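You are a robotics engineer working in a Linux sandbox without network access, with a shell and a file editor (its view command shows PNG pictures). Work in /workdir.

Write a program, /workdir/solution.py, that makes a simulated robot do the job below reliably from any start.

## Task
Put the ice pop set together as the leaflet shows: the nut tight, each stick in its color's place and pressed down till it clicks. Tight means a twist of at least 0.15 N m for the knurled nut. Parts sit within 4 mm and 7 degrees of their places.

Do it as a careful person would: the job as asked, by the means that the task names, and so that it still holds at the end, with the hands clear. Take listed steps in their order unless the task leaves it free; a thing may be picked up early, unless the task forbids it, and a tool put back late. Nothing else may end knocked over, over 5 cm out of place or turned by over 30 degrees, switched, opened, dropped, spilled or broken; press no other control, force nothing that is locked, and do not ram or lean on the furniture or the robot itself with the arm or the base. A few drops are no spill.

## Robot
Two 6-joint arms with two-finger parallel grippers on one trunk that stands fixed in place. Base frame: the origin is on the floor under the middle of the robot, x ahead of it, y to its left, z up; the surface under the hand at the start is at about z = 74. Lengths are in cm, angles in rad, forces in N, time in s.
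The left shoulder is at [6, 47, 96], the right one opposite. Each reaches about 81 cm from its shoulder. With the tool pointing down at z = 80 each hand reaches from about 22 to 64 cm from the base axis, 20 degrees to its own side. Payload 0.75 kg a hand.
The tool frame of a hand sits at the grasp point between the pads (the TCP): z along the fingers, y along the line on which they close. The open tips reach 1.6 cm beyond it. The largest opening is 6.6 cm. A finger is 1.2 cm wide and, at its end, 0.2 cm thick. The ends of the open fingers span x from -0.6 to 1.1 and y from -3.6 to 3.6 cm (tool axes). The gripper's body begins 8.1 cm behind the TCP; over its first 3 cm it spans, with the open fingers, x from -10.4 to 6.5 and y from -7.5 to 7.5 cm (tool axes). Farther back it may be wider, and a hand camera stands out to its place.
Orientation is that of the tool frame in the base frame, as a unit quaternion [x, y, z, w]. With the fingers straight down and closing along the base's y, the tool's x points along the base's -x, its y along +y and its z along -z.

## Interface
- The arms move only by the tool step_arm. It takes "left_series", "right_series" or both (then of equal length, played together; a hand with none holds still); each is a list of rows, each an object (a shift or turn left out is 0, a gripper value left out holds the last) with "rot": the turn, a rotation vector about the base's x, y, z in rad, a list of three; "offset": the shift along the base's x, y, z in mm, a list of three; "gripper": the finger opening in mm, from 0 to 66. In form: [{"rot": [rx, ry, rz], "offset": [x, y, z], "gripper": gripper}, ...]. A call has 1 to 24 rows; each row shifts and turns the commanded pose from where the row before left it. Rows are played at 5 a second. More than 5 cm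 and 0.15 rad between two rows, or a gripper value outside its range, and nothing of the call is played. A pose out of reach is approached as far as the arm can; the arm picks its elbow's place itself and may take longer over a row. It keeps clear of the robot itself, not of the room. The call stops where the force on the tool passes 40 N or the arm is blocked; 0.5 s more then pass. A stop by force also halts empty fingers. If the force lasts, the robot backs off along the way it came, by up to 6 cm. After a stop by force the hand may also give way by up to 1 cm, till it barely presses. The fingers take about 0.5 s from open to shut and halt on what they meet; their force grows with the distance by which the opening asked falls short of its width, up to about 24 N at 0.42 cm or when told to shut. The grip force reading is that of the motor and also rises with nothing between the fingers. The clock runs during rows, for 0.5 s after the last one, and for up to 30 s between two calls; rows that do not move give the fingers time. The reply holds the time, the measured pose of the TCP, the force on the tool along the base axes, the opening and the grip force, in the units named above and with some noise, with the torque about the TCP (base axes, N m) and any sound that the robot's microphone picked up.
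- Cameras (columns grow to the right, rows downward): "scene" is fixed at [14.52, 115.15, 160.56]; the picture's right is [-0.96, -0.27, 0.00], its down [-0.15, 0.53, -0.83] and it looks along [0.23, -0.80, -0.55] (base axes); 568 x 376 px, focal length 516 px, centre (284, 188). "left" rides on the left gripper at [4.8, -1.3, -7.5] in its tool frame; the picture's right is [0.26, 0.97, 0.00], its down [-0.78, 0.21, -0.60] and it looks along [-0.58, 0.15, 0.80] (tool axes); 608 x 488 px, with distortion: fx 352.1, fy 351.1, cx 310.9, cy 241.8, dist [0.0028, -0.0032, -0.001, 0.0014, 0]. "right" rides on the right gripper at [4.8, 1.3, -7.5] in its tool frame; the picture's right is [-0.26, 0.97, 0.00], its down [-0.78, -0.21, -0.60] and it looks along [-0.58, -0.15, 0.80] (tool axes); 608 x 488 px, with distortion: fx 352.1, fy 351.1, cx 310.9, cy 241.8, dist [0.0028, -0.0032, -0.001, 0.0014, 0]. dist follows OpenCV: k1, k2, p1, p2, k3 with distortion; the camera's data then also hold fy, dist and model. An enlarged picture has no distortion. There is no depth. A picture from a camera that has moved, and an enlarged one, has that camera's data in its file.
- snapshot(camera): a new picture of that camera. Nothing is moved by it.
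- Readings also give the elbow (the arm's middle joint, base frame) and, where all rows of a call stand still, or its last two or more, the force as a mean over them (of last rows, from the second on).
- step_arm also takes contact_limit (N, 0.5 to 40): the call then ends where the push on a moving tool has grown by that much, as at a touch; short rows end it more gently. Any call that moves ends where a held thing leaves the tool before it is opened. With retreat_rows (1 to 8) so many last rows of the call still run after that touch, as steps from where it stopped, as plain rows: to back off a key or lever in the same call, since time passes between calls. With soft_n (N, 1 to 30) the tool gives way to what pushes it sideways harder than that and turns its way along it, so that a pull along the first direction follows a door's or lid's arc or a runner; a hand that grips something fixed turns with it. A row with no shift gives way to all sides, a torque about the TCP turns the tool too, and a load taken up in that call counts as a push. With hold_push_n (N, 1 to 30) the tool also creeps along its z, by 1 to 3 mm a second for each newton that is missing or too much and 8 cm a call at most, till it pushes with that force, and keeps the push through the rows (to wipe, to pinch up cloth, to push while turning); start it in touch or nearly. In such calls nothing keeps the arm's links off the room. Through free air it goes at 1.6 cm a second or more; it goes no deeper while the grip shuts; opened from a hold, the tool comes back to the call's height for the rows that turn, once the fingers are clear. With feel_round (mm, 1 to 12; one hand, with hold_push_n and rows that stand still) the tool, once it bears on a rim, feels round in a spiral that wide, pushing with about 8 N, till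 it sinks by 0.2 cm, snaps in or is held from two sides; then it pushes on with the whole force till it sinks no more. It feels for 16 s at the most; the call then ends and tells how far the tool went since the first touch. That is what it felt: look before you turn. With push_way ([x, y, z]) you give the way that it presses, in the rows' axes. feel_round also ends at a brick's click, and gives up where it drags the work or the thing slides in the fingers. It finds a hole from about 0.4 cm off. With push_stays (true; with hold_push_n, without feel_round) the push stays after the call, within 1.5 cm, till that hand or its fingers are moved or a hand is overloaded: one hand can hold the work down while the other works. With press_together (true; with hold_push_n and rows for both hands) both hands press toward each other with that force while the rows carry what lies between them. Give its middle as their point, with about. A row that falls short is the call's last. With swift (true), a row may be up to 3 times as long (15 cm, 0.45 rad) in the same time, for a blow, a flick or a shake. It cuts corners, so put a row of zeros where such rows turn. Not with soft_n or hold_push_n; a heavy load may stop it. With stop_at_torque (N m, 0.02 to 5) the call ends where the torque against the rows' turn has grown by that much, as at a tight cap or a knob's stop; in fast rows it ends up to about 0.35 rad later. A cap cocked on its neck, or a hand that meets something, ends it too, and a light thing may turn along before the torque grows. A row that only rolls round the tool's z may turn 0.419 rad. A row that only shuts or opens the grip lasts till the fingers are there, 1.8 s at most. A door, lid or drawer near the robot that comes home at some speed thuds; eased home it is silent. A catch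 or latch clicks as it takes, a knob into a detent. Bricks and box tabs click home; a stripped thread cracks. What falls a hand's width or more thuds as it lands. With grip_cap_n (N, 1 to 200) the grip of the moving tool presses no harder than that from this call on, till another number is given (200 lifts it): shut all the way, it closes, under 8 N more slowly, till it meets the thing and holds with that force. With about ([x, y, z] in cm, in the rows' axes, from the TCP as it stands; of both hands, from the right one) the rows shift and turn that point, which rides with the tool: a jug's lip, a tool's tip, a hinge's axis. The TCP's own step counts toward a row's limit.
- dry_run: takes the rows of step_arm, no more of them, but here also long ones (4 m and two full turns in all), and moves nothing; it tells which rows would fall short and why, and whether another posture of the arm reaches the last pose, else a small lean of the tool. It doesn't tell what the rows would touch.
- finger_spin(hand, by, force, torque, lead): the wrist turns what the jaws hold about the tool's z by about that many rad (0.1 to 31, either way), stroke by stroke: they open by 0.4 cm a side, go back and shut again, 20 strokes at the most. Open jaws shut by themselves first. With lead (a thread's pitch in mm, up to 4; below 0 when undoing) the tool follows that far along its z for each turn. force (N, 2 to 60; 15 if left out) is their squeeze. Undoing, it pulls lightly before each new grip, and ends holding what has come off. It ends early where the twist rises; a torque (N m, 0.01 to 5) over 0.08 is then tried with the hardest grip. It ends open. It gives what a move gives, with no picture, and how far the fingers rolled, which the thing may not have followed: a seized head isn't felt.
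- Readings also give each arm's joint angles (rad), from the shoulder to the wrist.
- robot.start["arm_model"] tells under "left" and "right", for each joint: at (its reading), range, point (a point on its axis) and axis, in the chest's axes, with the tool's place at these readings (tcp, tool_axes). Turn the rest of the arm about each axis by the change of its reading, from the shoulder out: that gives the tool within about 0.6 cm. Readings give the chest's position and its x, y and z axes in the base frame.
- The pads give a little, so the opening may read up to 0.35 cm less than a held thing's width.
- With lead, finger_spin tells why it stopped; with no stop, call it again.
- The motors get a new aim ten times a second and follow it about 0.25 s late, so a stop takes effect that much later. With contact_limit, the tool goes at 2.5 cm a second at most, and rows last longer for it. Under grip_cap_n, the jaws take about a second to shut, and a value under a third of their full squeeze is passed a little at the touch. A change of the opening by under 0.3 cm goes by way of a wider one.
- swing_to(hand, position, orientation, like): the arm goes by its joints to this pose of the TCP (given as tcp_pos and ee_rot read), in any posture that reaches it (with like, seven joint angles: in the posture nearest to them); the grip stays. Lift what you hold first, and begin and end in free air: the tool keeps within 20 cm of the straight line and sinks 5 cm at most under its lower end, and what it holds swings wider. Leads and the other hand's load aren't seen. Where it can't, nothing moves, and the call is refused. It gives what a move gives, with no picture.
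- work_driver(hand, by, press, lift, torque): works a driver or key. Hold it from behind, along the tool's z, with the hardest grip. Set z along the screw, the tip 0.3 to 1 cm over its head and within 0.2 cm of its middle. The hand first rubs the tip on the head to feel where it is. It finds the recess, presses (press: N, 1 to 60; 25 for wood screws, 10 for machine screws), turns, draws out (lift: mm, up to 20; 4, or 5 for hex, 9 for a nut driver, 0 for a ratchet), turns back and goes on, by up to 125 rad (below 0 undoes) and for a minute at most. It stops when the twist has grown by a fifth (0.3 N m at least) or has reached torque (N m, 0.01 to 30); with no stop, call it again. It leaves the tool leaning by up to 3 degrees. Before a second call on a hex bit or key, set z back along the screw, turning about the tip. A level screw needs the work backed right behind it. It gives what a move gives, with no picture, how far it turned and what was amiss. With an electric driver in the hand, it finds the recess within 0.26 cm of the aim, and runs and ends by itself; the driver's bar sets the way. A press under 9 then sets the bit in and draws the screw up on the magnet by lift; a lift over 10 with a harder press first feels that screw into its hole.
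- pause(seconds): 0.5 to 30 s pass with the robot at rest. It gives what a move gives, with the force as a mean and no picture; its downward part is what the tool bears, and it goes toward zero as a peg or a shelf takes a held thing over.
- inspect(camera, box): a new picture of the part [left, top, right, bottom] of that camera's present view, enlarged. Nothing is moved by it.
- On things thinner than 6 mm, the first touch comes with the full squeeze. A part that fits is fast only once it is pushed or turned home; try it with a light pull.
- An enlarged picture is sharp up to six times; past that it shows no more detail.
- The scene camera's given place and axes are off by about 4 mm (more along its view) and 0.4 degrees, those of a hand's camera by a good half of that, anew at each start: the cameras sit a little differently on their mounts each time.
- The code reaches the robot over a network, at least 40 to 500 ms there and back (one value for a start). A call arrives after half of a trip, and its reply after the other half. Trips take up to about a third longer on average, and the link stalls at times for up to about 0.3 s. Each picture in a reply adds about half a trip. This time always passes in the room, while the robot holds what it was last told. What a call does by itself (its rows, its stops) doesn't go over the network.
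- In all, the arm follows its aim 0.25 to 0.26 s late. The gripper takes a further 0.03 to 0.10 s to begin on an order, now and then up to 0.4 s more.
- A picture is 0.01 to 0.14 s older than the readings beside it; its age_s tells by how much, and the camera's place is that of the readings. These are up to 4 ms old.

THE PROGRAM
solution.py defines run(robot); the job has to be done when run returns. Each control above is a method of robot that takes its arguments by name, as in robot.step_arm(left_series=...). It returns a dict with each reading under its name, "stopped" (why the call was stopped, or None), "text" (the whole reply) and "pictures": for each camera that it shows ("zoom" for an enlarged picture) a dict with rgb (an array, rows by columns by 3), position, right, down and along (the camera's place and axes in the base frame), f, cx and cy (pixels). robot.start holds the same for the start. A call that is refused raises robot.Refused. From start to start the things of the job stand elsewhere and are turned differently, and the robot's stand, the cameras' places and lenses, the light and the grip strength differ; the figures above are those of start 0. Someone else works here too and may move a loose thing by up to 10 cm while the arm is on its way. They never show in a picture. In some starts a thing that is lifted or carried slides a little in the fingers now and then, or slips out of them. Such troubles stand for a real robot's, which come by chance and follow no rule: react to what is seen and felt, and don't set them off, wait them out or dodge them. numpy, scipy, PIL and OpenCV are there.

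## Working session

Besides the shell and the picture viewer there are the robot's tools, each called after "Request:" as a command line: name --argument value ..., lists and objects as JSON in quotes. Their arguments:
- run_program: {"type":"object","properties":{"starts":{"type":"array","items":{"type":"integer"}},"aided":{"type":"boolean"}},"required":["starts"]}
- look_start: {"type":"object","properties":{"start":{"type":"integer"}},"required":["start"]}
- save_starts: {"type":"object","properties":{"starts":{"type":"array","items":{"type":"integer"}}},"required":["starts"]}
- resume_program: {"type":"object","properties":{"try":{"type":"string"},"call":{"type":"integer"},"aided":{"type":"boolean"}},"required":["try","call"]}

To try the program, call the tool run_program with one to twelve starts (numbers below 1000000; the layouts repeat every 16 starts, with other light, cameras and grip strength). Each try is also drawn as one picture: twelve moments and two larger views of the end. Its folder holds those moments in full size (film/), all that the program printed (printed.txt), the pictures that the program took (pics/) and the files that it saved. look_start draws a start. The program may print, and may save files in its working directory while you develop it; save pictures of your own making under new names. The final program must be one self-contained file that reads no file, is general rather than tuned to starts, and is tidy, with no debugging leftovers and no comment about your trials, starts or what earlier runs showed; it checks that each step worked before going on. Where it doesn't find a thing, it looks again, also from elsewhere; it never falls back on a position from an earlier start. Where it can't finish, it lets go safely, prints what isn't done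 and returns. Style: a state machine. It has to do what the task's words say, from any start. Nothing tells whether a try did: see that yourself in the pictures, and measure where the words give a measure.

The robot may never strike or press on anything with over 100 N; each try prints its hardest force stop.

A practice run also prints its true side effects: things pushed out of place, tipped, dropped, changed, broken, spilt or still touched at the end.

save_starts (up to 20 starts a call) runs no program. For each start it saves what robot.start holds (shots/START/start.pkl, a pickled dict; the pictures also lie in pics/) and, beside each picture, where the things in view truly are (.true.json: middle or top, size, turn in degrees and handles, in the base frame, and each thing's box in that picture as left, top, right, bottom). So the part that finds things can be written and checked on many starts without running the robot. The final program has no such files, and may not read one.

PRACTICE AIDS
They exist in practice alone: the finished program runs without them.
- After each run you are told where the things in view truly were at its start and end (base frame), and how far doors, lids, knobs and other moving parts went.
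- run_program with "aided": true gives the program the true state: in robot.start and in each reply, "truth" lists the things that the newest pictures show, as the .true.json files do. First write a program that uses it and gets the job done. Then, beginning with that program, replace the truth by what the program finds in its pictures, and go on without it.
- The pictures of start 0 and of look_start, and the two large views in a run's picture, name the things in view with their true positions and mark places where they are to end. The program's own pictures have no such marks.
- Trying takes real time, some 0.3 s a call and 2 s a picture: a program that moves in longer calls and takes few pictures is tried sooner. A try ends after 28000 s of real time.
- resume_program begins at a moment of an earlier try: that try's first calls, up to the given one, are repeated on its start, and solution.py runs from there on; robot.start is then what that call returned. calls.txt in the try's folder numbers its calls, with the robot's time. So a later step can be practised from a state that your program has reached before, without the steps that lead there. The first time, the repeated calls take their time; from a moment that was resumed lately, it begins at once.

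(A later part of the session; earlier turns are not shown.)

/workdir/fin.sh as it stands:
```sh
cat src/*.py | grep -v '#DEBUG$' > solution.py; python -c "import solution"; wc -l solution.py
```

```bash
cd /workdir && cat src/i_find.py src/j_room.py | grep -v '#DEBUG$'
```

```text
# ---------------------------------------------------------------- finding things

WORKSPACE = np.array([[20., -66.], [86., 96.]])


class Plan:
    """The views of the table laid over each other; edges at a chosen height add up, all others blur."""

    def __init__(self, views, area=WORKSPACE, cell=.2, known=()):
        self.views, self.corner, self.cell, self.known = views, area[0], cell, known
        self.size = ((area[1] - area[0]) / cell).astype(int)
        self.fields = {}

    def unhidden(self, view, z):
        """Where in a picture neither the fingers nor an overhanging part of a known thing hide the level z."""
        clear = view.clear.copy()
        for corners in (apply(thing.pose, solid) for thing in self.known for solid in thing.shape.corners):
            if corners[:, 2].min() > z + .5 and apply(inv(view.pose), corners)[:, 2].min() > 5:
                cv2.fillConvexPoly(clear, cv2.convexHull(view.project(corners).astype(np.int32)), 0)
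        return clear

    def lay(self, view, image, z):
        """A picture as it falls on the level z, and where it is of use."""
        back = inv(view.pose)
        lens = np.array([[view.f, 0, view.centre[0]], [0, view.f, view.centre[1]], [0, 0, 1]])
        warp = lens @ np.c_[back[:3, :2] * self.cell, apply(back, [*self.corner, z])]
        flat, clear = (cv2.warpPerspective(source, warp, tuple(self.size), flags=cv2.WARP_INVERSE_MAP | how)
                       for source, how in ((image, cv2.INTER_LINEAR), (self.unhidden(view, z), cv2.INTER_NEAREST)))
        foot = ((view.pose[:2, 3] - self.corner) / self.cell).astype(int)
        return flat, clear & cv2.circle(np.zeros_like(clear), foot.tolist(), int(36 / self.cell), 1, -1)

    def field(self, z):
        if z not in self.fields:
            total, count = np.zeros((*self.size[::-1], 2), np.float32), np.zeros(self.size[::-1], np.float32)
            for view in self.views:
                blur = self.cell * view.f / max(view.pose[2, 3] - z, 5) * .4
                flat, clear = self.lay(view, cv2.GaussianBlur(view.rgb, (0, 0), blur), z)
                gx, gy = (cv2.Sobel(flat, cv2.CV_32F, *order, scale=1 / 8) for order in ((1, 0), (0, 1)))
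                xx, yy, xy = (cv2.transform(a * b, np.ones((1, 3))) for a, b in ((gx, gx), (gy, gy), (gx, gy)))
                total += np.dstack([yy - xx, -2 * xy]) * (clear / (xx + yy + 50))[..., None]
                count += clear
            self.fields[z] = cv2.GaussianBlur(total / (count[..., None] + min(1., len(self.views) / 6)), (0, 0), .6)
        return self.fields[z]

    def search(self, thing, height, count, depth=.2, turns=np.pi, apart=2.5):
        """The likeliest places for a thing that rests as given, by its edges at a height above the table."""
        shape, field = thing.shape, self.field(TABLE + height)
        index, _ = shape.seen_edges(apply(inv(thing.pose), thing.middle + [.1, .1, 1000]), True)
        points, tangents = apply(thing.pose, shape.point[index]), shape.tangent[index] @ thing.pose[:3, :3].T
        weight = shape.length[index] * norm(tangents[:, :2], axis=1) * (np.abs(points[:, 2] - TABLE - height) < depth)
        half = int(shape.radius / self.cell) + 2
        padded = cv2.copyMakeBorder(field, half, half, half, half, cv2.BORDER_CONSTANT)
        best, yaws = np.full(field.shape[:2], -1., np.float32), np.zeros(field.shape[:2])
        for yaw in np.arange(0, turns, .45 / norm((points - thing.middle)[weight > 0, :2], axis=1).max()):
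            cells = np.round((points - thing.middle) @ rot(EZ * yaw).T / self.cell).astype(int) + half
            angle = 2 * (np.arctan2(tangents[:, 1], tangents[:, 0]) + yaw)
            template = np.zeros((2 * half + 1, 2 * half + 1, 2), np.float32)
            np.add.at(template, (cells[:, 1], cells[:, 0]), np.c_[np.cos(angle), np.sin(angle)] * weight[:, None])
            score = cv2.matchTemplate(padded, template, cv2.TM_CCORR) / weight.sum()
            yaws[score > best] = yaw
            best = np.maximum(best, score)
        places = []
        for _ in range(count):
            row, column = np.unravel_index(best.argmax(), best.shape)
            x, y = self.corner + np.array([column, row]) * self.cell
            places.append(thing.at(level(x, y, 0, yaws[row, column]) @ shift(*-thing.middle[:2]) @ thing.pose))
            places[-1].score = best[row, column]
            cv2.circle(best, (int(column), int(row)), int(apart / self.cell), -1, -1)
        return places

    def volume(self, colour):
        """For cells above the table, by x, y and z: the share of the views that see this colour there."""
        layers = []
        for z in TABLE + np.arange(0, 16, self.cell):
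            laid = [self.lay(view, view.tint(colour), z) for view in self.views]
            seen = np.sum([clear for _, clear in laid], axis=0) + min(.5, len(self.views) / 10)
            layers.append((np.sum([flat * clear for flat, clear in laid], axis=0) / 255 / seen).T)
        return np.dstack(layers).astype(np.float32)

    def search_colour(self, thing, rotations, count):
        """Groups of likely poses for a coloured thing: its colour fills it and does not surround it."""
        shape, volume = thing.shape, self.volume(thing.colour)
        grid = np.stack(np.meshgrid(*[np.arange(-12, 13) * .6] * 3), -1).reshape(-1, 3) + [0, 0, .2]
        distance = shape.distance(grid)
        inside, shell = grid[distance < 0], grid[(distance > .6) & (distance < 1.1)][::5]
        slim = 1 / (norm(inside[:, None] - inside, axis=2) < 1.3).sum(1)
        weights = np.r_[slim / slim.sum(), np.full(len(shell), -1 / len(shell))].astype(np.float32)
        dense = ndimage.uniform_filter(volume, 3)
        seeds = np.argwhere((dense > .3) & (dense - ndimage.uniform_filter(volume, (15, 15, 1)) > .17)
                            & (dense > .75 * ndimage.maximum_filter(dense, 5)))
        if not len(seeds):
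            return []
        padded = np.pad(volume, 16)
        strides = np.array(padded.strides) // padded.itemsize
        points = np.vstack([inside, shell]) - inside.mean(0)
        scores = np.array([padded.ravel('K')[((seeds + 16) @ strides)[:, None]
                                             + np.round(points @ R.T / self.cell).astype(int) @ strides] @ weights
                           for R in rotations])
        places, groups = seeds * self.cell + [*self.corner, TABLE], []
        while len(groups) < count and scores.max() > .15:
            near = norm(places - places[scores.max(0).argmax()], axis=1) < 2.2
            local, group = np.where(near, scores, 0), []
            while len(group) < 3 and local.max() > .15:
                r, seed = np.unravel_index(local.argmax(), local.shape)
                group.append(thing.at(pose(rotations[r], places[seed]) @ pose(None, -inside.mean(0))))
                local[(rotations[:, :, 2] @ rotations[r, :, 2] > .88)
                      & (np.abs(rotations[:, :, 0] @ rotations[r, :, 0]) > .6)] = 0
            groups.append(group)
            scores[:, near] = 0
        return groups


def rotations_of(tilts, rolls):
    return np.array([rot(EZ * yaw * DEG) @ rot(EY * tilt * DEG) @ rot(EZ * roll * DEG)
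                     for yaw in range(0, 360, 15) for tilt in tilts for roll in rolls])


def resting(shape, tilt, roll, height):
    """A pose with the shape's middle at this height above the table; the angles are in degrees."""
    return pose(rot(EY * tilt * DEG) @ rot(EZ * roll * DEG), EZ * (TABLE + height)) @ pose(None, -shape.middle)


def can_rest(thing, others):
    """Whether a thing could lie like this: borne by something, and not sunk into anything."""
    points = apply(thing.pose, thing.shape.cloud)
    lowest = points[:, 2].min() - TABLE
    borne = lowest < .85 or thing.shape is FRAME
    for other in others:
        if norm(other.middle - thing.middle) < other.shape.radius + thing.shape.radius:
            upright = thing.pose[2, 2] > .9 and thing.shape not in (NUT, other.shape)
            gaps = other.shape.distance(apply(inv(other.pose), points), hollow=upright)
            if (gaps < -.3).mean() > .06 or (gaps < .15).mean() > (.6 if upright else .4):
                return False
            borne |= gaps.min() < .45
    return borne and lowest > -.045 * max(thing.shape.radius, 10)


class Finder:
    """Finds the things of the job in views of the table."""

    def __init__(self, views, known=()):
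        self.views, self.known = views, list(known)
        self.fine, self.coarse = Plan(views, known=self.known), Plan(views, cell=.5)

    def best_views(self, point, count):
        """The nearest views of a point; those in which a known thing hides it come last."""
        def hidden(view):
            eye = view.pose[:3, 3]
            return any(thing.hides(eye, point[None] + unit(eye - point) * 1.5)[0] for thing in self.known)

        return sorted(views_of(point, self.views, 3 * count), key=hidden)[:count]

    def choose(self, groups, count, least, free=FREE, reach=.8):
        """The best of the guesses after fitting; those that fit badly or lie inside other things drop out."""
        def fitted(guess, views, within):
            return fit(guess, self.best_views(guess.middle, views), within, free, self.known)

        def score(thing):
            return thing.score

        rough = [max((fitted(guess, 5, reach) for guess in group), key=score) for group in groups]
        chosen = []
        for thing in sorted((fitted(t, 10, .8) for t in rough if t.score > least * .7), key=score, reverse=True):
            if (len(chosen) < count and thing.score > least and thing.in_view > 3 * thing.shape.radius
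                    and can_rest(thing, self.known)):
                chosen.append(thing)
                self.known.append(thing)
        return chosen

    def plate(self, shape, heights, top, least=.5, turns=1):
        """A flat thing at one of these heights above the table, found by the edges of its top face."""
        guesses = [guess for z in heights for guess in self.fine.search(Thing(shape, shift(z=TABLE + z)), z + top, 2)]
        if turns == 2:
            middle = shape.point[np.abs(shape.point[:, 2] - top) < .1].mean(0)
            guesses += [g.at(g.pose @ pose(rot(EZ * np.pi), middle) @ pose(None, -middle)) for g in guesses]
        return self.choose([[guess] for guess in guesses], 1, least, freedom(tilt=1, height=.3))

    def strayed(self, thing):
        """A thing that may lean or lie in any way, somewhere below or around its last known place."""
        shape, chance = thing.shape, np.random.default_rng(0)
        centre = pose(thing.pose[:3, :3], [*thing.middle[:2], TABLE + shape.half.min() + 2])
        spread = [.3, .3, .4, 5, 5, 2] if shape.radius > 10 else [2, 2, 2, 5, 5, 1.5]
        guesses = [[thing.at(moved(centre, step * spread) @ pose(None, -shape.middle))]
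                   for step in chance.normal(size=(int(3000 / shape.radius), 6))]
        self.choose(guesses, 1, .55, reach=shape.radius / 2.5)

    def stand(self):
        return self.plate(STAND, [0], .8)

    def frame(self):
        return self.plate(FRAME, [2], FRAME_THICK) or self.plate(FRAME, [0, 1, 3, POST_TOP, PIN_TOP], FRAME_THICK)

    def board(self, shape):
        return self.plate(shape, [0], 2 * shape.half[2], .35, 2)

    def upright_molds(self, count):
        guesses = self.fine.search(Thing(MOLD, shift(z=TABLE + .2)), MOLD_TOP + .2, count + 3)
        return self.choose([[guess] for guess in guesses], count, .42, freedom(tilt=3, height=.5))

    def fallen_molds(self, count, floor):
        """Molds that lie on a side or stand on their heads, at this height above the table."""
        groups = []
        for tilt, roll, z, top, depth in ((83, 90, 1.45, 1.85, 2.), (83, 0, 2.45, 2.85, 2.), (180, 0, 4.4, 2.85, .4)):
            fallen = Thing(MOLD, resting(MOLD, tilt, roll, floor + z))
            for guess in self.fine.search(fallen, floor + top, 16 if tilt < 90 else 6, depth, 2 * np.pi, 1.5):
                groups.append([guess,
                               guess.at(pose(rot(EZ * np.pi), guess.middle) @ pose(None, -guess.middle) @ guess.pose)])
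        return self.choose(groups, count, .42, reach=1.)

    def sticks(self, colour, count):
        """Sticks are found by their colour or, beside something of the same colour, by their edges."""
        rotations = rotations_of((0, 20, 45, 68, 80, 92, 104, 115, 128), (0, 45, 90, 135))
        groups = self.coarse.search_colour(Thing(STICK, None, colour), rotations, count + 4)
        count -= len(self.choose(groups, count, .62))
        if count:
            for tilt, roll, z in ((105, 90, 1.8), (115, 0, 2.7), (77, 90, 1.8), (68, 0, 2.7)):
                lying = Thing(STICK, resting(STICK, tilt, roll, z), colour)
                places = self.fine.search(lying, z, 60, 3., 2 * np.pi, 1.5)
                groups += [[guess] for guess in places if self.is_tinted(guess)]
            self.choose(groups, count, .45)

    def is_tinted(self, stick):
        axis = apply(stick.pose, np.outer(np.arange(-2, 4), EZ))
        shares = [v.sample(v.tint(stick.colour), v.project(axis)).mean() / 255
                  for v in self.best_views(stick.middle, 6)]
        return np.median(shares or [0]) > .5

    def is_dark(self, point):
        """Whether a spot is without colour and no brighter than its pictures are on the whole."""
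        seen = [(v.sample(v.smooth, v.project(point[None]))[0], v.smooth[v.clear > 0][::97].mean())
                for v in self.best_views(point, 5)]
        return bool(seen) and np.median([max(rgb.mean() / mean, np.ptp(rgb) / (.4 * rgb.max() + 1))
                                         for rgb, mean in seen]) < 1

    def hole_shade(self, nut):
        """How bright the middle of a nut's underside is beside its rim; a value in between if no view shows it."""
        shades = []
        for view in self.best_views(nut.middle, 10):
            if angle_between(view.pose[:3, 3] - nut.pose[:3, 3], -nut.pose[:3, 2]) < 1.2:
                middle, rim = (view.sample(view.smooth, view.project(apply(nut.pose, disc(r, 0)))).sum(1)
                               for r in (.17, .62))
                shades.append(np.percentile(middle, 25) / (np.median(rim) + 1))
        return np.median(shades or [.8])

    def nut(self, floor):
        """The nut, either way up, leaning or on its side, at this height above the table."""
        groups = []
        for tilt, z, top, depth, turns in ((0, .85, NUT_TOP, .2, .01), (90, 1.15, 1.5, 1., np.pi)):
            places = self.fine.search(Thing(NUT, resting(NUT, tilt, 0, floor + z)), floor + top, 200, depth, turns, 1.5)
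            groups += itertools.islice(([guess] for guess in places if self.is_dark(guess.middle)
                                        and can_rest(guess.at(shift(z=.3) @ guess.pose), self.known)), 14)
        for nut in self.choose(groups, 1, .45, freedom(tilt=5, height=.5)):
            views, others = self.best_views(nut.middle, 8), self.known[:-1]
            for R in rotations_of((45, 90), [0])[np.arange(48) % 6 < 2]:
                seen = fit(nut.at(pose(R, nut.middle) @ pose(None, -NUT.middle)), views, .6, FREE, others)
                turned = abs(seen.pose[:3, 2] @ nut.pose[:3, 2]) < .97
                if turned and seen.score > nut.score + .06 and can_rest(seen, others):
                    nut.pose, nut.score = seen.pose, seen.score
            nut.pose = min(nut, nut.at(nut.pose @ shift(z=NUT_TOP) @ turn(EX * np.pi)), key=self.hole_shade).pose


# ---------------------------------------------------------------- free room

# The rail, the motor, the bracket, the camera and the wrist: least and most x, half width in y, least and most z.
HAND_BOXES = ((-2.2, 1.7, 7.5, -9.4, -6.8), (-4.2, 1.5, 2.5, -13., -8.3), (-11.8, -4.2, 2.4, -13.5, -9.2),
              (3.5, 6.4, 2.3, -9., -6.8), (-3.5, 3.5, 3.5, -23., -13.))
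FINGER_EDGE = 1.1
# The x and z of the upper front edge of the robot's trunk.
TRUNK_CORNER = (18., 86.)


@functools.cache
def hand_points(opening):
    """Points on the hand in its tool frame, and how much room each of them wants."""
    points = [[(FINGER_EDGE, side * (opening / 2 + .2), z) for side in (1, -1) for z in (0., .5, 1.)]]
    for tip, root in finger_solids(opening)[:2]:
        for t in np.linspace(0, 1, 12) ** 1.5:
            corners = tip + (root - tip) * t
            points += [corners, (corners + np.roll(corners, 1, 0)) / 2][:1 + (t > .2)]
    for x0, x1, y, z0, z1 in HAND_BOXES:
        grid = np.stack(np.meshgrid(*[np.linspace(a, b, int((b - a) / 2.6) + 2)
                                      for a, b in ((x0, x1), (-y, y), (z0, z1))]), -1)
        skin = np.ones(grid.shape[:3], bool)
        skin[1:-1, 1:-1, :-1] = False
        points.append(grid[skin])
    points = np.vstack(points)
    return points, np.minimum(.1 + .09 * (FINGER_TIP - points[:, 2]), 1.2)


def swept(poses, opening):
    """Points on the hand at all these poses, and how much room each of them wants."""
    points, wanted = hand_points(round(opening, 1))
    return np.vstack([apply(T, points) for T in poses]), np.tile(wanted, len(poses))


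def risk(gap):
    """The cost of passing something with this much room to spare."""
    return 2 * max(.5 - gap, 0) ** 2 + 12 * min(gap, 0) ** 2


def middle_value(values):
    """The median along the first axis of those values that are known."""
    values = np.sort(values, axis=0)
    count = np.isfinite(values).sum(0, keepdims=True)
    return sum(np.take_along_axis(values, k, 0)[0] for k in (count // 2, (count - 1) // 2)) / 2


class Room:
    """The things of the job, and a map of the table with whatever else is on it."""
    AREA, CELL = np.array([[14., -70.], [94., 104.]]), .5

    def __init__(self, views, things):
        self.things = things
        plan = Plan(views, self.AREA, self.CELL)
        self.cells = np.stack(np.meshgrid(*map(np.arange, plan.size), indexing='ij'), -1) * self.CELL + self.AREA[0]
        layers = []
        for view in views:
            flat, clear = plan.lay(view, np.log(view.smooth + 4), TABLE)
            layers.append(np.where(clear[..., None], flat, np.nan).transpose(1, 0, 2))
        layers, casts = np.array(layers), np.zeros((len(views), 1, 1, 3), np.float32)
        for _ in range(8):
            colours = middle_value(layers - casts)
            casts[:, 0, 0] = [middle_value((layer - colours)[::2, ::2].reshape(-1, 3)) for layer in layers]
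            casts = np.nan_to_num(casts)
        gray = middle_value(colours[self.footprint([t for t in things if t.shape.radius > 10])])
        for arm in {view.arm for view in views}:
            own = gray + np.median([cast[0, 0] for cast, view in zip(casts, views) if view.arm is arm], axis=0)
            arm.gray = own[[0, 2]] - own[1]
        red, blue = (colours[..., k] - colours[..., 1] - gray[k] + gray[1] for k in (0, 2))
        light = np.exp(colours[..., 1])
        vivid, hue = np.hypot(red, blue), np.arctan2(blue, red) / DEG
        wood = (vivid > .15) & (hue > HUES['wood'][0]) & (hue < HUES['wood'][1])
        usual = np.median(light[wood])
        plain = ((wood & (light > .72 * usual) & (light < 1.4 * usual))
                 | ((vivid < .2) & (light < 1.02 * usual) & (light > .5 * usual)))
        covered = ndimage.binary_dilation(self.footprint(things), iterations=5)
        self.front = np.percentile(self.cells[ndimage.binary_opening(plain & wood, iterations=3), 0], .5)
        other = ~(plain | covered) & (self.cells[..., 0] > self.front + 2)
        other = ndimage.binary_opening(np.pad(other, 8, 'edge'), np.ones((3, 3)))
        other = ndimage.binary_closing(other, np.ones((9, 9)))[8:-8, 8:-8]
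        self.bare = ~other & ((self.cells > [self.front, WORKSPACE[0, 1] + 12])
                              & (self.cells < WORKSPACE[1] - 6)).all(2)
        pale = ndimage.uniform_filter(((vivid < .2) & (light > 1.1 * usual)) * 1., 11) > .3
        reddish = (np.abs(hue + 15) < 25) & (vivid > .15) & (light > .8 * usual)
        checked = ndimage.uniform_filter(reddish * 1., 17) > .15
        tallest = np.where(checked, 1., np.where(pale | np.isnan(light), 27., 8.))
        self.height = np.minimum(2.5 * self.CELL * ndimage.distance_transform_edt(other), tallest)
        levels = np.arange(0, 32, self.CELL, dtype=np.float32)
        aside = np.dstack([cv2.distanceTransform(np.uint8(self.height <= z), cv2.DIST_L2, 0) * self.CELL
                           for z in levels])
        gaps = np.dstack([np.hypot(aside[..., :k + 1].clip(0, 99), levels[k::-1]).min(2) for k in range(len(levels))])
        self.gaps = gaps - .2 - (gaps == 0)

    def footprint(self, things):
        covered = np.zeros(self.cells.shape[:2], np.uint8)
        for thing in things:
            for corners in thing.shape.corners:
                cells = np.round((apply(thing.pose, corners)[:, :2] - self.AREA[0]) / self.CELL).astype(np.int32)
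                cv2.fillConvexPoly(covered, cv2.convexHull(cells[:, ::-1].copy()), 1)
        return covered > 0

    def look_up(self, grid, points):
        cells = np.round((points - [*self.AREA[0], TABLE]) / self.CELL).astype(int)[..., :grid.ndim]
        return grid[tuple(np.moveaxis(np.clip(cells, 0, np.array(grid.shape) - 1), -1, 0))]

    def but(self, *things):
        return [thing for thing in self.things if thing not in things]

    def elbow_room(self, thing):
        """For each cell of the table, how far it is from the table's edge and from everything but this thing."""
        return ndimage.distance_transform_edt(self.bare & ~self.footprint(self.but(thing))) * self.CELL

    def distances(self, points, things):
        """How far points are from these things, from whatever else is on the table and from the robot's trunk."""
        gaps = np.minimum(self.look_up(self.gaps, points), (points[:, [0, 2]] - TRUNK_CORNER).max(1))
        for thing in things:
            local = apply(inv(thing.pose), points)
            near = (np.abs(local - thing.shape.middle) < thing.shape.half + 2.5).all(1)
            if near.any():
                gaps[near] = np.minimum(gaps[near], thing.shape.distance(local[near], hollow=True))
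        return gaps

    def hand_gap(self, poses, opening, things):
        """The hand's least room beyond what it wants; a graze counts for more, and a clash rules the poses out."""
        points, wanted = swept(poses, opening)
        gaps = np.minimum(self.distances(points, things), points[:, 2] - TABLE)
        graze = np.maximum(wanted / 4 - .15 - gaps, 0)
        return np.where(gaps > -.13, gaps - wanted - 2 * graze, -np.inf).min()
```

```bash
cd /workdir && cat src/k_grasp.py | grep -v '#DEBUG$'
```

```text
# ---------------------------------------------------------------- choosing grasps and places

STANDOFF, LEVEL_TILT = 5., 100 * DEG
EASY_SPAN, LIFTING_SPAN, INLAND = 38., 65., 18.
Grasp = collections.namedtuple('Grasp', 'tool width opening cost part')
Choice = collections.namedtuple('Choice', 'cost thing arm grasp way_in way_out place')
NO_CHOICE = Choice(np.inf, *[None] * 6)


def between_pads(T):
    """This motion about the spot where the pads hold a thing, in the tool frame."""
    return shift(z=1) @ T @ shift(z=-1)


def pinches(part, centre, closing, approach, angles, depth, width, cost=0., spare=(2.2, 1.)):
    """Grasps in a thing's frame: the tips pass the centre by depth, and the approach swings about the closing line."""
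    for angle, sign in itertools.product(angles, (1, -1)):
        y, z = sign * closing, rot(closing * angle * DEG) @ approach
        tool = pose(np.c_[np.cross(y, z), y, z], centre + z * (depth - FINGER_TIP))
        for k, extra in enumerate(spare):
            yield Grasp(tool, width, min(width + extra, WIDEST), cost + .3 * k, part)


@functools.cache
def grasps_of(shape):
    def swing(least, most, step=15):
        return sorted({sign * angle for angle in range(least, most + 1, step) for sign in (1, -1)})

    around = [rot(EZ * angle * DEG) @ EX for angle in range(0, 180, 15)]
    if shape is STAND:
        sets = [pinches('post', EZ * 5.5, y, -EZ, swing(30, 60), 1.5, 1.6, spare=[3.]) for y in around]
    elif shape is FRAME:
        sets = [pinches('middle', EZ * .25, EY, -EZ, swing(0, 40, 10), depth, 4.4, cost, [1.6])
                for depth, cost in ((1.1, 0), (.6, .5), (.12, 1))]
        sets += [pinches('tab', (x, 0, 1.6), EX, -EZ, swing(0, 60), .8, .44, 2.5) for x in (-10.97, 10.97)]
    elif shape is NUT:
        sets = [pinches('top', EZ, y, -EZ, [0], .55, 2.3) for y in around]
        sets += [pinches('side', EZ * z, y, -EZ, swing(15, 60), depth, 2.3, cost) for y in around
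                 for z, depth, cost in ((1., .5, 0), (1.2, .3, 1.5))]
        sets += [pinches('side', EZ * .7, y, -EZ, swing(120, 150), .5, 2.3, 1.) for y in around]
    elif shape is MOLD:
        sets = [pinches('neck', EZ * z, y, -EZ, angles, 1., width, cost)
                for y, width, cost in ((EY, 2.5, 0), (EX, 4.5, .4))
                for z, angles in ((7.85, swing(0, 20, 10)), (8.1, swing(30, 60, 10)))]
        sets += [pinches('body', EZ * 4., y, -EZ, swing(75, 135), .7, width, 1.) for y, width in ((EY, 2.3), (EX, 4.3))]
    else:
        sets = [pinches('blade', EZ * z, y, EZ, swing(0, 135), depth, width, (1.1 - depth) + (-3.2 - z) / 3)
                for y, width in ((EY, .3), (EX, 1.06)) for z in (-3.2, -4.3) for depth in (1.1, .6)]
        sets += [pinches('handle', EZ * 2.6, y, -EZ, swing(0, 135), depth, width, (1.5 - depth) / 2 + cost)
                 for y, width, cost in ((EY, 1.16, 0), (EX, 1.94, .2)) for depth in (1.5, .8, .4)]
        sets += [pinches('cap', side * EX + EZ * .17, EY, -side * EX, swing(0, 45), .9, 3.2, .8) for side in (1, -1)]
        sets += [pinches('rim', side * axis * edge + EZ * z, EZ, -side * axis, swing(0, 60), depth, width, cost, [2.])
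                 for axis, edge, z, depth, width, cost in ((EX, 1.8, -.06, .4, .83, .8), (EY, 1.35, .1, .25, .35, 2.))
                 for side in (1, -1)]

    def fits(grasp):
        points, wanted = hand_points(round(grasp.width + .3, 1))
        return (shape.distance(apply(grasp.tool, points), hollow=shape is FRAME) - wanted / 3).min() > -.02

    return [grasp for grasp in itertools.chain(*sets) if fits(grasp)]


@functools.cache
def skew_grasps_of(shape):
    """Grasps that meet a thing a little askew, for where it cannot be taken squarely."""
    skews = np.array(list(itertools.product((-20, -10, 0, 10, 20), (-5, 0, 5), (-15, 0, 15)))) * DEG
    turns = [(between_pads(turn(skew)), 6 * norm(skew[::2])) for skew in skews]
    return [grasp._replace(tool=grasp.tool @ T, cost=grasp.cost + cost)
            for grasp in grasps_of(shape) if grasp.opening > grasp.width + 1.5 or shape is NUT for T, cost in turns]


@functools.cache
def grasps_by(shape, part):
    return [grasp for grasp in grasps_of(shape) if grasp.part == part]


def tugs():
    """Grasps by any of the stand's posts; they do for dragging it."""
    return [grasp for x in (0, -POST_X, POST_X) for angle in np.arange(24) * np.pi / 12
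            for grasp in pinches('post', (x, 0, 5.5), rot(EZ * angle) @ EX, -EZ, range(30, 71, 10), 1.5, 1.6,
                                 abs(x) / 4, [3.])]


def grasp_in(arm):
    """How the hand holds its load now."""
    return Grasp(inv(arm.in_hand), arm.opening, min(arm.opening + 1.2, WIDEST), 0, None)


def rests_of(shape):
    """The ways to leave a thing on the table with its middle over the origin, and their costs."""
    ways = {MOLD: [(0, 0, 0), (84, 90, 5), (83, 0, 5)],
            NUT: [(0, 0, 0)] + [(90, roll, 5) for roll in range(0, 180, 15)],
            STICK: [(105, 90, 0), (115, 0, 0), (77, 90, .7), (68, 0, .7)]}.get(shape, [(0, 0, 0)])
    for (tilt, roll, cost), flip in itertools.product(ways, (0, 180)):
        if tilt or not flip:
            T = resting(shape, tilt, roll + flip, 0)
            yield shift(z=TABLE - apply(T, shape.point)[:, 2].min()) @ T, cost


def both_ways(T):
    return T, T @ turn(EZ * np.pi)


def tilt_of(T):
    return angle_between(T[:3, 2], -EZ)


def effort(arm, T, steepest=72 * DEG):
    """What a tool pose costs an arm: least with the fingers down and every joint well within its range."""
    q = arm.link.inverse(T) if tilt_of(T) < steepest else None
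    slack = arm.link.slack(q)
    if slack <= LEAST_SLACK:
        return np.inf
    return (.8 * tilt_of(T) ** 2 + .02 * q[5] ** 2 + .1 * q[3] ** 2
            + 10 * max(.3 - slack, 0) ** 2 + 600 * max(.08 - slack, 0) ** 2)


def approach(T, way):
    """Poses along the way in to a grasp, from the last to the first."""
    return [pose(None, step) @ T for step in (way * 0, way * .2, way * .5, way, way + EZ * 4)]


def span(arm, points):
    return norm((points - arm.link.shoulder)[..., :2], axis=-1)


class Planner:
    """Chooses how to take a thing so that the next step can be done with that grasp."""

    def __init__(self, rig, room):
        self.rig, self.room = rig, room

    def take(self, thing, arms, grasps, sequel, limit=9., ignored=()):
        """The cheapest of these grasps; sequel(arm, grasp, limit) gives the cost and the place of what follows it."""
        others, best = self.room.but(thing, *ignored), NO_CHOICE
        ranked = [(grasp.cost + effort(arm, thing.pose @ grasp.tool), arm, grasp) for arm in arms for grasp in grasps
                  if thing.pose[2, :3] @ grasp.tool[:3, 2] < 0 and span(arm, thing.pose[:3, 3]) < 85]
        ways = self.ways_out(thing, others)
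        for cost, arm, grasp in sorted(ranked, key=lambda entry: entry[0]):
            if cost >= limit:
                break
            T = thing.pose @ grasp.tool
            danger, way_in = self.way_in(thing, arm, grasp, others)
            cost += danger
            for way_cost, way_out in ways:
                if cost + way_cost >= limit:
                    break
                poses = [pose(None, way_out * t) @ T for t in (.3, .6, 1)]
                if (arm.reaches(poses[-1], slack=LEAST_SLACK)
                        and risk(self.room.hand_gap(poses, grasp.width, others)) < danger + 1):
                    extra, place = sequel(arm, grasp, limit - cost - way_cost)
                    if cost + way_cost + extra < limit:
                        limit = cost + way_cost + extra
                        best = Choice(limit, thing, arm, grasp, way_in, way_out, place)
                    break
        return best

    def way_in(self, thing, arm, grasp, others):
        """The risk of a grasp and where the hand comes from: along its fingers, or more from above."""
        T, best = thing.pose @ grasp.tool, (np.inf, None)
        least = risk(self.room.hand_gap([T], grasp.opening, others))
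        for steep in (0., .5, 1.):
            way = unit(EZ * steep - T[:3, 2] * (1 - steep)) * STANDOFF
            if least + steep / 2 < best[0] and arm.reaches(pose(None, way) @ T, slack=LEAST_SLACK):
                points, wanted = swept(approach(T, way), grasp.opening)
                if (thing.shape.distance(apply(inv(thing.pose), points), thing.shape is FRAME) - wanted / 2).min() > 0:
                    cost = steep / 2 + risk(self.room.hand_gap(approach(T, way), grasp.opening, others))
                    best = min(best, (cost, way), key=lambda entry: entry[0])
        return best

    def ways_out(self, thing, others):
        """Shifts that free a thing so that it can then rise, the safest first."""
        cloud = apply(thing.pose, thing.shape.cloud)
        rise = 6.5 if thing.shape is STICK and thing.pose[2, 2] > .8 else 3.5
        ways = [(0., EZ * rise)] + [(cost, rot(EZ * angle) @ [out, 0, up]) for angle in np.arange(12) * np.pi / 6
                                    for cost, out, up in ((.3, 1.5, rise), (.5, 3.5, 2.5), (.8, 6., .8))]
        rated = []
        for cost, way in ways:
            path = [way * t for t in (.25, .5, .75, 1)] + [way + EZ * z for z in (1., 2, 3, 4.5, 6, 8)]
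            gap = self.room.distances(np.vstack([cloud + step for step in path]), others).min()
            rated.append((cost + 4 * min(max(.1 - gap, 0), .6), way))
        return sorted(rated, key=lambda entry: entry[0])

    def haul(self, thing, arm, farthest):
        """The shift along the table that brings a heavy thing this near to the shoulder and meets the least."""
        if span(arm, thing.middle) < farthest:
            return np.zeros(3)
        cloud, others = apply(thing.pose, thing.shape.cloud), self.room.but(thing)
        ways = [rot(EZ * angle) @ EX * length for angle in np.arange(24) * np.pi / 12 for length in np.arange(1., 25)]

        def cost(way):
            passed = np.vstack([cloud + way * t for t in (.5, 1)])
            return (.1 * norm(way) + 9 * (not self.room.look_up(self.room.bare, cloud + way).all()) + sum(
                max(.3 - self.room.distances(passed, [other]).min(), 0) * other.shape.radius / 6 for other in others))
        return min((way for way in ways if farthest - 1.1 < span(arm, thing.middle + way) < farthest), key=cost,
                   default=np.zeros(3))

    def along(self, thing, way):
        """A sequel: the thing is dragged by this shift."""
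        def sequel(arm, grasp, _):
            place = pose(None, way) @ thing.pose
            poses = [pose(None, way * t) @ thing.pose @ grasp.tool for t in (.33, .67, 1)]
            return effort(arm, poses[-1]) + risk(self.room.hand_gap(poses, grasp.opening, self.room.but(thing))), place
        return sequel

    def into(self, thing, places, rise):
        """A sequel: the thing is lowered into one of these places from that height."""
        def sequel(arm, grasp, limit):
            best = (np.inf, None)
            for place in itertools.chain(*map(both_ways, places)):
                T = place @ grasp.tool
                cost = 2 * effort(arm, T, 55 * DEG)
                if cost < min(limit, best[0]) and arm.reaches(shift(z=rise) @ T):
                    cost += risk(self.room.hand_gap([T, shift(z=2) @ T], grasp.width + 1, self.room.but(thing)))
                    best = min(best, (cost, place), key=lambda entry: entry[0])
            return best
        return sequel

    def next_effort(self, thing, place):
        """What it will cost to take a thing from this place in the way that its step needs."""
        arm = self.rig.right if thing.shape is STICK else self.rig.left
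        grasps = [grasp for grasp in grasps_of(thing.shape) if grasp.cost in (0, .4)
                  and (grasp.part == 'blade' if thing.shape is STICK else tilt_of(grasp.tool) < 46 * DEG)]
        return min(effort(arm, place @ grasp.tool)
                   + risk(self.room.hand_gap([place @ grasp.tool], grasp.opening, self.room.but(thing)))
                   for grasp in sorted(grasps, key=lambda grasp: place[2, :3] @ grasp.tool[:3, 2])[:4])

    def onto_table(self, thing, shunned=None):
        """A sequel: the thing is put down on a free spot that is handy for its next step and away from some points."""
        shape, room = thing.shape, self.room.elbow_room(thing)
        spots = self.room.cells[::3, ::3][room[::3, ::3] > shape.half[:2].min() + .5]
        spots = np.c_[spots, np.zeros(len(spots))]
        reach = span(self.rig.right if shape is STICK else self.rig.left, spots)
        if shape is STAND:
            wishes = ((reach - EASY_SPAN) / 5) ** 2
        else:
            wishes = ((np.maximum(np.abs(reach - 43) - 9, 0) / 3) ** 2
                      + .01 * norm((spots - thing.middle)[:, :2], axis=1))
        if shunned is not None:
            wishes[spatial.cKDTree(shunned[:, :2]).query(spots[:, :2])[0] < shape.radius + 3] = np.inf
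        options = []
        for (rest, cost), yaw in itertools.product(rests_of(shape), np.arange(24) * np.pi / 12):
            T = turn(EZ * yaw) @ rest
            outline = apply(T, np.vstack([np.vstack(shape.corners)[::3], shape.cloud[::2]]))
            spare = self.room.look_up(room, spots[:, None] + outline).min(1)
            from_edge = spots[:, 0] + outline[:, 0].min() - self.room.front
            tight = .12 * np.maximum(5 - spare, 0) ** 2 + .02 * np.maximum(11 - from_edge, 0) ** 2
            options.append((T, np.where(spare > 1, cost + wishes + tight, np.inf)))

        def sequel(arm, grasp, limit):
            ranked, best = [], (np.inf, None)
            for T, costs in options:
                tool = T @ grasp.tool
                if tilt_of(tool) < 72 * DEG:
                    stretch = norm(spots + apply(tool, -EZ * arm.link.hand) - arm.link.shoulder, axis=1)
                    costs = np.where(stretch < arm.link.upper + arm.link.fore - 2.5, costs, np.inf)
                    ranked += [(costs[k], pose(None, spots[k]) @ T) for k in np.argsort(costs)[:30:6]
                               if costs[k] < limit]
            for cost, place in sorted(ranked, key=lambda entry: entry[0]):
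                T = place @ grasp.tool
                if cost >= limit:
                    break
                cost += effort(arm, T)
                if cost < limit and arm.reaches(shift(z=3) @ T, T @ shift(z=-STANDOFF)):
                    poses = [T, shift(z=3) @ T, shift(z=7) @ T, T @ shift(z=-STANDOFF)]
                    cost += risk(self.room.hand_gap(poses, grasp.opening, self.room.but(thing)))
                    cost += self.next_effort(thing, place) if cost < limit and shape is not STAND else 0
                    if cost < limit:
                        limit, best = cost, (cost, place)
            return best
        return sequel

    def hand_over(self, arm, grasp, limit):
        """A sequel: where in the air the right hand holds a stick for the left to take it by the handle."""
        best, left = (np.inf, None), self.rig.left
        takings = [(cost, taking) for cost, taking in takings_beside(grasp) if cost < limit]
        for (near, taking), bearing, slope, roll in itertools.product(
                takings, (70, 100, 130, 160), (25, 50, 75, 100), range(0, 360, 30)):
            for height in (15, 21):
                place = pose(rot(EZ * bearing * DEG) @ rot(EY * slope * DEG) @ rot(EZ * roll * DEG),
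                             (self.room.front + INLAND, -2, TABLE + height))
                given, taken = place @ grasp.tool, place @ taking.tool
                if given[1, 2] < -.1 or taken[1, 2] > .1:
                    break
                strain = effort(arm, given, LEVEL_TILT) + effort(left, taken, LEVEL_TILT)
                cost = near + strain / 3 + (height - 15) / 30
                if cost < limit and arm.reaches(given @ shift(z=-STANDOFF)) and left.reaches(taken @ shift(z=-7)):
                    poses = [T @ shift(z=-back) for T in (given, taken) for back in (0, 6)]
                    if self.room.hand_gap(poses, taking.opening, self.room.but(arm.held)) > 1:
                        limit, best = cost, (cost, (place, taking))
        return best


def takings_beside(grasp):
    """The two ways to take a stick by its handle, each with the risk of meeting the hand that holds it."""
    giver, wanted = hand_points(round(grasp.width + 2, 1))
    taker, wants = hand_points(round(BY_HANDLE.opening, 1))
    for flip in both_ways(np.eye(4)):
        apart = spatial.distance.cdist(apply(grasp.tool, giver), apply(flip @ BY_HANDLE.tool, taker))
        yield risk((apart - wanted[:, None] - wants).min() - .8), BY_HANDLE._replace(tool=flip @ BY_HANDLE.tool)


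BY_TOP = next(pinches('top', EZ, EY, -EZ, [0], .55, 2.3, spare=[1.2]))
BY_HANDLE = next(pinches('handle', EZ * 2.6, EY, -EZ, [0], 1.5, 1.16))
```

```bash
cd /workdir && sh fin.sh && grep -n "DEBUG\|NOTE(\|CHECKPOINT\|traceback\|open(\|pickle\|truth" solution.py; python -m pyflakes solution.py 2>&1 | head; awk 'length>120' solution.py | wc -l; cp -r src src_027; cp solution.py v/final_027.py
```

```text
2473 solution.py
python3.13: No module named pyflakes
0
```

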